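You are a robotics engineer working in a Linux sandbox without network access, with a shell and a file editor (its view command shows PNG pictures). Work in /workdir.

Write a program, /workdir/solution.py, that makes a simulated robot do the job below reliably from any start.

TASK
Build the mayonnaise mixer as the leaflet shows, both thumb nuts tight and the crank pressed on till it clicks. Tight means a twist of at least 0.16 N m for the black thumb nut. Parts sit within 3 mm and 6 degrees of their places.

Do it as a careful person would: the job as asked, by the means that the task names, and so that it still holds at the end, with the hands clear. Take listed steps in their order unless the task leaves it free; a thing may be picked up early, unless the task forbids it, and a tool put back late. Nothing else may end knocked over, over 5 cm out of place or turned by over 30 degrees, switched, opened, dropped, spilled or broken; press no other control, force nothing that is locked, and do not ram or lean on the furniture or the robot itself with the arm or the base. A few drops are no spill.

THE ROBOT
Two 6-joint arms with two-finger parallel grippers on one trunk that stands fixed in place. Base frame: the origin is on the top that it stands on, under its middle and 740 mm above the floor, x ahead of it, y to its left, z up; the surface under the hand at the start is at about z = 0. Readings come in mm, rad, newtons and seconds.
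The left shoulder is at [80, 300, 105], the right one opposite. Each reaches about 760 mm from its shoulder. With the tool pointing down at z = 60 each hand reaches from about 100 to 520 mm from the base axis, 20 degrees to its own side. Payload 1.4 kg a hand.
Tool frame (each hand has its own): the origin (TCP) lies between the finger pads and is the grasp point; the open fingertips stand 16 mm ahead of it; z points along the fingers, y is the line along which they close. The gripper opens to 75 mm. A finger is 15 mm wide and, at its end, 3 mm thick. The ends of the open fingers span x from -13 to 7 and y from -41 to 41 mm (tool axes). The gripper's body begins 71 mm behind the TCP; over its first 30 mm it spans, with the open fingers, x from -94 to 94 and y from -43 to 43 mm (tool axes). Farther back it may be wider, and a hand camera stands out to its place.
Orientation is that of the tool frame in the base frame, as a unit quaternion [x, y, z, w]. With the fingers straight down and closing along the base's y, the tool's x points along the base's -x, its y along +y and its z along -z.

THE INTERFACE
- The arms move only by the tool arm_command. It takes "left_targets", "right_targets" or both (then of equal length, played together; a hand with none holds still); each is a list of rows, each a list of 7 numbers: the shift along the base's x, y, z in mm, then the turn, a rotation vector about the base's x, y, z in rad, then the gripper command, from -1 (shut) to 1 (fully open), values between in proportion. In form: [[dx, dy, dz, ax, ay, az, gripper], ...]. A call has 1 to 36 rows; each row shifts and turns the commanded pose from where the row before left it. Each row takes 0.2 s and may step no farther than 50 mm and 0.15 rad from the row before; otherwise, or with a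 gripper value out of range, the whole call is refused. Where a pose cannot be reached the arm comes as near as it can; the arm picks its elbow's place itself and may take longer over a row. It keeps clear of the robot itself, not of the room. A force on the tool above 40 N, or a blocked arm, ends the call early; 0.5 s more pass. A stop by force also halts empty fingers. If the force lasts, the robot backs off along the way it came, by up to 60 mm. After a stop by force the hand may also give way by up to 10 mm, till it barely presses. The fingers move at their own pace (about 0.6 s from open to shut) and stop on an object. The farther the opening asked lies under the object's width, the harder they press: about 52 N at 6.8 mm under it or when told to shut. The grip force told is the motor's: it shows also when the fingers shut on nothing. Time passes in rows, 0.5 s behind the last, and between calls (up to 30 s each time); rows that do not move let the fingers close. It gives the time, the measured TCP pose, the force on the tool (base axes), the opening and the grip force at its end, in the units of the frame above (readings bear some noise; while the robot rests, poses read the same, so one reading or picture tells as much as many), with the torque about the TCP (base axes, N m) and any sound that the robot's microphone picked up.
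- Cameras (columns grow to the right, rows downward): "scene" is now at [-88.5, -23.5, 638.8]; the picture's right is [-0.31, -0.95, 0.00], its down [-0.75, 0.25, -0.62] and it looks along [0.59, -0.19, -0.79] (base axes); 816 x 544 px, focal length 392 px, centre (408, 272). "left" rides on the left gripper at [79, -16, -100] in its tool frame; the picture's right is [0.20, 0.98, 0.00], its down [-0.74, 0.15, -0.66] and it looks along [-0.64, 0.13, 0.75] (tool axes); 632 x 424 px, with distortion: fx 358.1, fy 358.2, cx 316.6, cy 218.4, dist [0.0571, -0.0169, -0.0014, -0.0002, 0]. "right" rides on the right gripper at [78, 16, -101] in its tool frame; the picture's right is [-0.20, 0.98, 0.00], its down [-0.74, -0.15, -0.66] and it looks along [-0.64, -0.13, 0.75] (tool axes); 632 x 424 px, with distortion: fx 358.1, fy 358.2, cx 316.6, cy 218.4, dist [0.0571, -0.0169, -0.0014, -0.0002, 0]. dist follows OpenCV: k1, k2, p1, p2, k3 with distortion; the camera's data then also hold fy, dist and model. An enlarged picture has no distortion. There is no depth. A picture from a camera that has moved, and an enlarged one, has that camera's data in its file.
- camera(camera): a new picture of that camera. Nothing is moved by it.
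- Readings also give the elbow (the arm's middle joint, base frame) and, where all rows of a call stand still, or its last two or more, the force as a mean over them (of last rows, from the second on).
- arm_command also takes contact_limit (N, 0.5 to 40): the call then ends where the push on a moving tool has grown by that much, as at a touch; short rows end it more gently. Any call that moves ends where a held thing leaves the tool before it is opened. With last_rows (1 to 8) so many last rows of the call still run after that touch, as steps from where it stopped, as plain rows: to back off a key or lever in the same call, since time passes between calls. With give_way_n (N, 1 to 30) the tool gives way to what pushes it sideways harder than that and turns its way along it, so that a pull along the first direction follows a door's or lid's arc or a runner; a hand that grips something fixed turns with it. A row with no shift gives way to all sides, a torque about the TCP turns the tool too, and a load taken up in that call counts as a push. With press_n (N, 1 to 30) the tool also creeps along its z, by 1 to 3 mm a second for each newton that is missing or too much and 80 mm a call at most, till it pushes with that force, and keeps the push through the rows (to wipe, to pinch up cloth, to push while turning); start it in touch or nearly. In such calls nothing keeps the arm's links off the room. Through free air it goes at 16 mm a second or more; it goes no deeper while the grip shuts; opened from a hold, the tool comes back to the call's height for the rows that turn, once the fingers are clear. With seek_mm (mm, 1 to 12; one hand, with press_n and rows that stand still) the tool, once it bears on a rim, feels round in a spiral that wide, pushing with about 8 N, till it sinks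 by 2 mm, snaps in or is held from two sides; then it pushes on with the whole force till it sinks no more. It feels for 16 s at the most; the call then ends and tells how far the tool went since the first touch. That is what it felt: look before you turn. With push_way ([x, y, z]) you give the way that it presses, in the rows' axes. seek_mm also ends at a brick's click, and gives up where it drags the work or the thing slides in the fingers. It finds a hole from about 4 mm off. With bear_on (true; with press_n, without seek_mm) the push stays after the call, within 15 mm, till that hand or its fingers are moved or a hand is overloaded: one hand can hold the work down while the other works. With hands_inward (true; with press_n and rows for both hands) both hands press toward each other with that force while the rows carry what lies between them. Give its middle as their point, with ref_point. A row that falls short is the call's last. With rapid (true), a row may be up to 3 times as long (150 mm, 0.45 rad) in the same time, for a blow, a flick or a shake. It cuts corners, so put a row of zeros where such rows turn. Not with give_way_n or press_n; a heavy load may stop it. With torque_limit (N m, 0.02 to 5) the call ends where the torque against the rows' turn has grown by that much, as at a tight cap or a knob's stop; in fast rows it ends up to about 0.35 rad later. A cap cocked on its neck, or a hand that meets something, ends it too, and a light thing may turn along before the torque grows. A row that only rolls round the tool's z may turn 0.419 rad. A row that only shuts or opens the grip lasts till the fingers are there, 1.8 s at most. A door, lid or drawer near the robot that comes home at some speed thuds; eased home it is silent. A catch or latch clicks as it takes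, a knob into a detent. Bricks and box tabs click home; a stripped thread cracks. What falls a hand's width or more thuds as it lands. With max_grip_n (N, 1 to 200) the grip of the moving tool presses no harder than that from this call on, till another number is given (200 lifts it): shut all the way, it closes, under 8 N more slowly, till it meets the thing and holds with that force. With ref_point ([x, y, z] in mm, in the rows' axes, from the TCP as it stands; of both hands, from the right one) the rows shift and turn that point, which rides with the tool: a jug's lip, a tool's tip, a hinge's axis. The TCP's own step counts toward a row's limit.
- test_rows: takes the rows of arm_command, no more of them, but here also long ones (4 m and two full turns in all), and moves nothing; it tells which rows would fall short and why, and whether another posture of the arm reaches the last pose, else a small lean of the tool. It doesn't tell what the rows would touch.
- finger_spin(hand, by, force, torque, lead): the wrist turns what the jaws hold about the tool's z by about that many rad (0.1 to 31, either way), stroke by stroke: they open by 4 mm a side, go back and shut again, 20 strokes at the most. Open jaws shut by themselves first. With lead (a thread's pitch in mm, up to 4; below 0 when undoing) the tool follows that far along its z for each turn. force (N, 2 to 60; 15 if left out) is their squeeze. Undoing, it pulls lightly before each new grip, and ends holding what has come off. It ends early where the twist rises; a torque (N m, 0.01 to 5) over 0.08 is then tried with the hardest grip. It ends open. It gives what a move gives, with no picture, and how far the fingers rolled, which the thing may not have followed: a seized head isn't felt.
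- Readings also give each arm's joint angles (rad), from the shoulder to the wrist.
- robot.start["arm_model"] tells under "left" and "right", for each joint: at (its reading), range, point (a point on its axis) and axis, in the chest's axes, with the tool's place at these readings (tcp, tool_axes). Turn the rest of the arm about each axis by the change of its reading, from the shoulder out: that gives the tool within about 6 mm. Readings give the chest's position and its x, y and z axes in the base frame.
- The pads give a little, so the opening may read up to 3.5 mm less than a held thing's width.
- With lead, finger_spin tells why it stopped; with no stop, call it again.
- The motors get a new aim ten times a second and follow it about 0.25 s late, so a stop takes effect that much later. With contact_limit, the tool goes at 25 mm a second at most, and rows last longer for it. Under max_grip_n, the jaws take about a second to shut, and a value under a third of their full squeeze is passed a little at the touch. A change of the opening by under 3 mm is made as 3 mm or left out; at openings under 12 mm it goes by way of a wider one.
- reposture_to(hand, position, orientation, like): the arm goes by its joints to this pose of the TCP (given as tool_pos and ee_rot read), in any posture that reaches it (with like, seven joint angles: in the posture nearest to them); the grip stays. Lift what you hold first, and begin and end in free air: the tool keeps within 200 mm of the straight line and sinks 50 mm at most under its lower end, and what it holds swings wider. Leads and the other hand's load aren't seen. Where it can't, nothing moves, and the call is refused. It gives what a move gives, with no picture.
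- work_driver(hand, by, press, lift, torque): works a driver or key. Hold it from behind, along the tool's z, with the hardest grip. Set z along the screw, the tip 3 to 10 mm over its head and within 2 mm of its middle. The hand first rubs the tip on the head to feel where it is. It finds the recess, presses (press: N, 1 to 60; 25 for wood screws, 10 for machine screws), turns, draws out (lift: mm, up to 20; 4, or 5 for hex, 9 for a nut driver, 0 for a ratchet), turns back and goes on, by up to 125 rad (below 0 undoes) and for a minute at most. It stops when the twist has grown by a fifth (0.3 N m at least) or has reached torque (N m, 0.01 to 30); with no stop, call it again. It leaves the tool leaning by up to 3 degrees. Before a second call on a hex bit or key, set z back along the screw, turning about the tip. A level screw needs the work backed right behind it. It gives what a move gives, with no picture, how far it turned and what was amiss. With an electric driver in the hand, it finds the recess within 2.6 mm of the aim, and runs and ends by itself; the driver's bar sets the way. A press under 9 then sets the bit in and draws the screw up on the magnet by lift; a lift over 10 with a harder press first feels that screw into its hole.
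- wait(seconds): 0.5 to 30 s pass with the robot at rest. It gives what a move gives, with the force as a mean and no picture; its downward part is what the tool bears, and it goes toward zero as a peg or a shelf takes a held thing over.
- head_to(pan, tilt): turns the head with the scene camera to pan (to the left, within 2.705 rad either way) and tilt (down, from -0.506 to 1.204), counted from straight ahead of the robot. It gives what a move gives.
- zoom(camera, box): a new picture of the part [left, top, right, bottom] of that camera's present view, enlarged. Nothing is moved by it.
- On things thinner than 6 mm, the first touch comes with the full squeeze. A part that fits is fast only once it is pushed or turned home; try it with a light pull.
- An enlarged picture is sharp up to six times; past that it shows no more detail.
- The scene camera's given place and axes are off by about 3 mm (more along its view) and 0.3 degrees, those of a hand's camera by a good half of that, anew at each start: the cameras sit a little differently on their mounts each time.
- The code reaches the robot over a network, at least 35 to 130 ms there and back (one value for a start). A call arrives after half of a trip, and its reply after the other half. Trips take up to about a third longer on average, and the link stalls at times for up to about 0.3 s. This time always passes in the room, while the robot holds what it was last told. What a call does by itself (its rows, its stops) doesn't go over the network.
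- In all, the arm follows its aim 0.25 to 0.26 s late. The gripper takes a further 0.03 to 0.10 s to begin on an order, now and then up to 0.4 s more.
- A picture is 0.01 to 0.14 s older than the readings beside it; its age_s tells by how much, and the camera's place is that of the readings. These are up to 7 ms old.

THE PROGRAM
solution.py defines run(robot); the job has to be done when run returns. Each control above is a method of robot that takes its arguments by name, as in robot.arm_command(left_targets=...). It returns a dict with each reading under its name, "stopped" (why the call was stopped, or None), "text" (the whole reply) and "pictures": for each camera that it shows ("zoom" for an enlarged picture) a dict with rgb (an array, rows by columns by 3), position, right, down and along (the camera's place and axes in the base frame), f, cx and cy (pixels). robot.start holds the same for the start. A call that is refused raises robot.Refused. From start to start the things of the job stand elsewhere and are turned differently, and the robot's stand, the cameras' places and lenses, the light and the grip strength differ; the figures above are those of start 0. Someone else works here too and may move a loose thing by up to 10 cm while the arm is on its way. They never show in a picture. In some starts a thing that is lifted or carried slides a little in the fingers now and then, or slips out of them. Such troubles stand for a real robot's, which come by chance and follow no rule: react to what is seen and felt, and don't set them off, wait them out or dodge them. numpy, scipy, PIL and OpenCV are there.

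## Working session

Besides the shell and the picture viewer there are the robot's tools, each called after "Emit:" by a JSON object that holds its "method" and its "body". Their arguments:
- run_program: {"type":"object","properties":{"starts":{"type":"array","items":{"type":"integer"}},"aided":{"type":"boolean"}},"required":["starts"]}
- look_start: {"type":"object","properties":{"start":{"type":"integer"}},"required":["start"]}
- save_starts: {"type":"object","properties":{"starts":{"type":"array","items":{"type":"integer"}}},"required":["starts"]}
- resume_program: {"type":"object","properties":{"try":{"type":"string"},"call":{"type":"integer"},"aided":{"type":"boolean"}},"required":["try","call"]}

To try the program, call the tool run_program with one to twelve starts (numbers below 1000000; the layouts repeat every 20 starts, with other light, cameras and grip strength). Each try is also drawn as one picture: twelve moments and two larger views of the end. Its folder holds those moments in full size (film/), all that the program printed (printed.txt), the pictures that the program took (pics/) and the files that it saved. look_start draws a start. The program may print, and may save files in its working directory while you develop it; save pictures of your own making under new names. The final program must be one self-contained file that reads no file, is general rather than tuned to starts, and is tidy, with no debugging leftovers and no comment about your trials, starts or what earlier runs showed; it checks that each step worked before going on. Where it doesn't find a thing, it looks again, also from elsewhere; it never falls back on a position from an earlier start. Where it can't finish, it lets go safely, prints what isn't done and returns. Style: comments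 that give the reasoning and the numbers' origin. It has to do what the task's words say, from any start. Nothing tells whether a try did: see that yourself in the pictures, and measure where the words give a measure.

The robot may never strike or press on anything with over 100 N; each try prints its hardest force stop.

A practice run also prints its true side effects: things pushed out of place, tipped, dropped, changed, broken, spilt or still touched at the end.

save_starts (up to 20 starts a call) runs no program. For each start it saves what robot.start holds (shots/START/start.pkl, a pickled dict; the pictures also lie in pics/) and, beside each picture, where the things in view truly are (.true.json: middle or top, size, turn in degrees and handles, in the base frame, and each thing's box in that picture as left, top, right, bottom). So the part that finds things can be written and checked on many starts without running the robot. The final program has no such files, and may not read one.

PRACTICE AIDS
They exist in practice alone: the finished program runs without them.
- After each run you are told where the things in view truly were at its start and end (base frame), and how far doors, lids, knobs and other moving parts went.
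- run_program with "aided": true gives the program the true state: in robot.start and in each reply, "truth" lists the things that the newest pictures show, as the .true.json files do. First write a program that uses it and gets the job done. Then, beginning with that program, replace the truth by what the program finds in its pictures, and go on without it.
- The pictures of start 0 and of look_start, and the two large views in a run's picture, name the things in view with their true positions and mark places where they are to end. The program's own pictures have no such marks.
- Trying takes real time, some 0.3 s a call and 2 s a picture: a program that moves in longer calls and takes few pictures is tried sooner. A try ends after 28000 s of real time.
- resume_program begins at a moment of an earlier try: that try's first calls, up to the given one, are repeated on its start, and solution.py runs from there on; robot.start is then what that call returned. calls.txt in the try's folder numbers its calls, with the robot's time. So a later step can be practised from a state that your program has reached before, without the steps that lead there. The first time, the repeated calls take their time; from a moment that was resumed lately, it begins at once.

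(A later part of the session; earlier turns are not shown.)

```bash
cd /workdir; cmp solution.py runs/041_start462/solution.py && cmp solution.py runs/040_start449/solution.py && echo "same file as tested"; grep -nE "DEV|DEBUG|open\(|truth|pickle|start [0-9]|/tmp|/workdir" solution.py | head; head -12 solution.py; grep -n "def press_home" -A26 solution.py; cat runs/041_start462/printed.txt; awk '$2>1250' runs/041_start462/calls.txt | grep -nE "reposture" 
```

```text
same file as tested
"""Builds the mayonnaise mixer as the leaflet shows it.

The joints' readings are millimetres and degrees off, and the parts fit to half a millimetre. So
every pose that matters is measured: models of the parts are laid over the edges in the pictures,
which places the parts, the hand and the cameras at once. The right hand builds. Over each seat its
own camera, the scene camera and the left hand's camera line the part up from three sides.

Each step is checked by what is seen and felt. After an upset the hand puts down what it holds,
the work place is surveyed anew, and the step is tried again.
"""
import functools
import itertools
2371:    def press_home(self, crank):
2372-        """Press the crank on, harder each time, till it clicks. Push fits take 30 N at most, and
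2373-        some 6 N of each push are lost to the joints' friction."""
2374-        arm = self.arm
2375-        for force in (12, 20, 26, 31, 36, 40):
2376-            if arm.clicked or arm.reply["right_ft_force"][2] > 32:
2377-                break
2378-            arm.push(force)
2379-        arm.push(0)
2380-        crank.fast = arm.clicked
2381-
2382-    def circle_to(self, postures, end, **options):
2383-        """Go along the stroke from wherever on it the hand is."""
2384-        start = norm(postures - self.arm.q, axis=1).argmin()
2385-        path = postures[start + 1:end + 1] if end > start else postures[end:max(start, end + 1)][::-1]
2386-        self.arm.follow(path, **options)
2387-
2388-    def grip_nut(self):
2389-        self.arm.open_to(0, max_grip_n=NUT_GRIP)
2390-        if abs(self.arm.opening + 2 * SIDE_GAP - NUT_OPENING) > 3.5:
2391-            raise Upset("the fingers didn't close on the nut as they should")
2392-
2393-    def release_nut(self):
2394-        self.arm.relax(opening=NUT_OPENING)
2395-        self.arm.aim_here()                     # a torque limit shifts the robot's aim, above all where it stops
2396-
2397-    def tighten(self, postures):
The left thumb nut took a twist of 0.40 N m.
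The right thumb nut took a twist of 0.33 N m.
crank: the crank isn't where it was
crank: the right arm was stopped: stopped in row 4 (right hand): the force on the tool passed its limit at 40 N (the readings are from after the stop); the commanded pose is now the measured one
The mixer is built.
3:694 1251.8 s reposture_to
8:699 1265.5 s reposture_to
13:704 1279.4 s reposture_to
18:709 1293.1 s reposture_to
23:714 1307.3 s reposture_to
29:720 1322.1 s reposture_to
34:725 1334.0 s reposture_to
39:730 1347.5 s reposture_to
44:735 1359.2 s reposture_to
56:747 1375.3 s reposture_to
65:756 1414.3 s reposture_to
114:805 1569.6 s reposture_to
```

View /workdir/runs/041_start462/film.png

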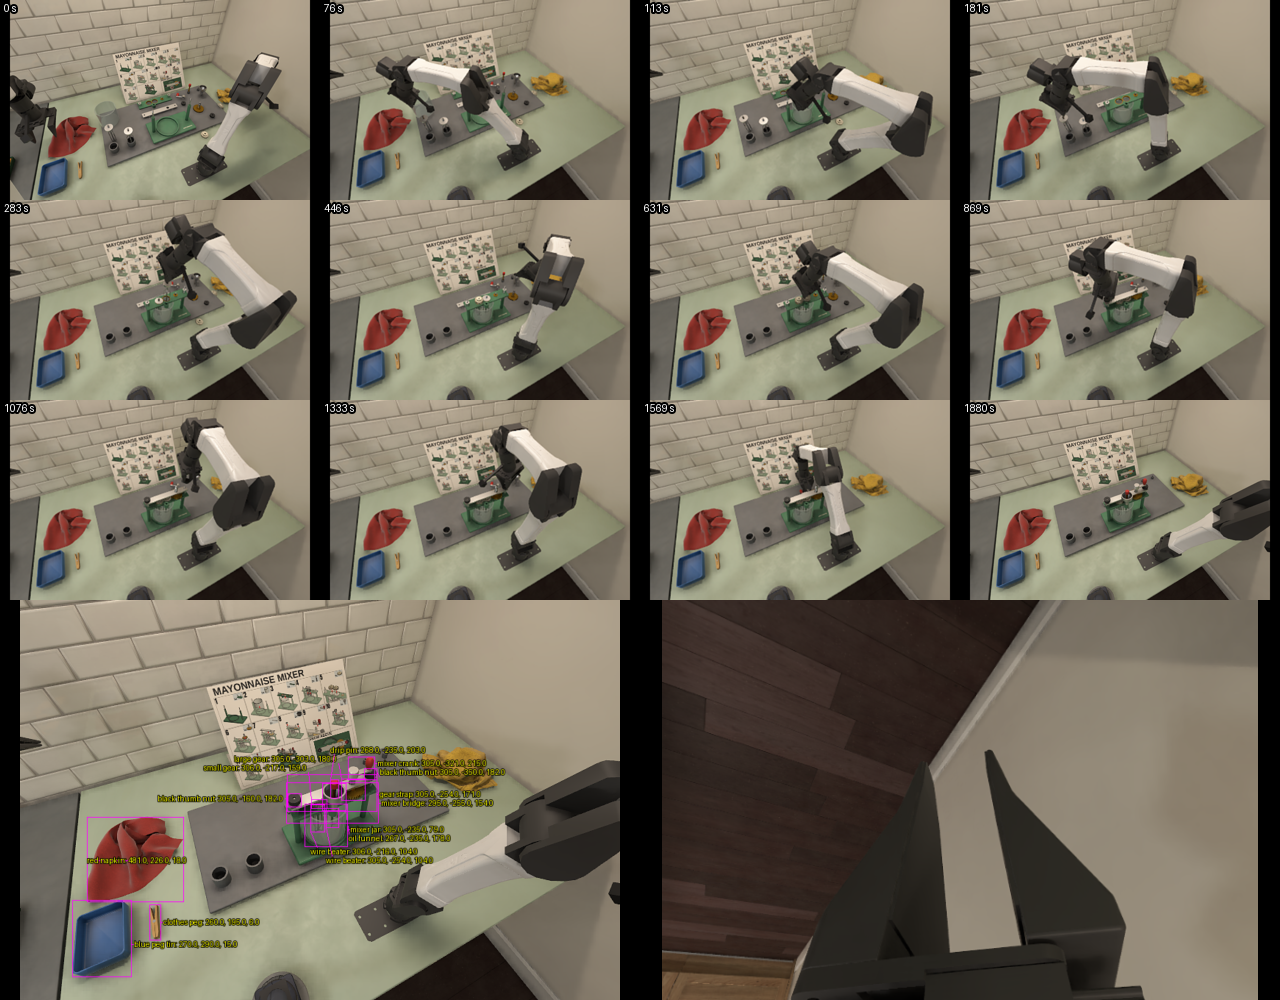

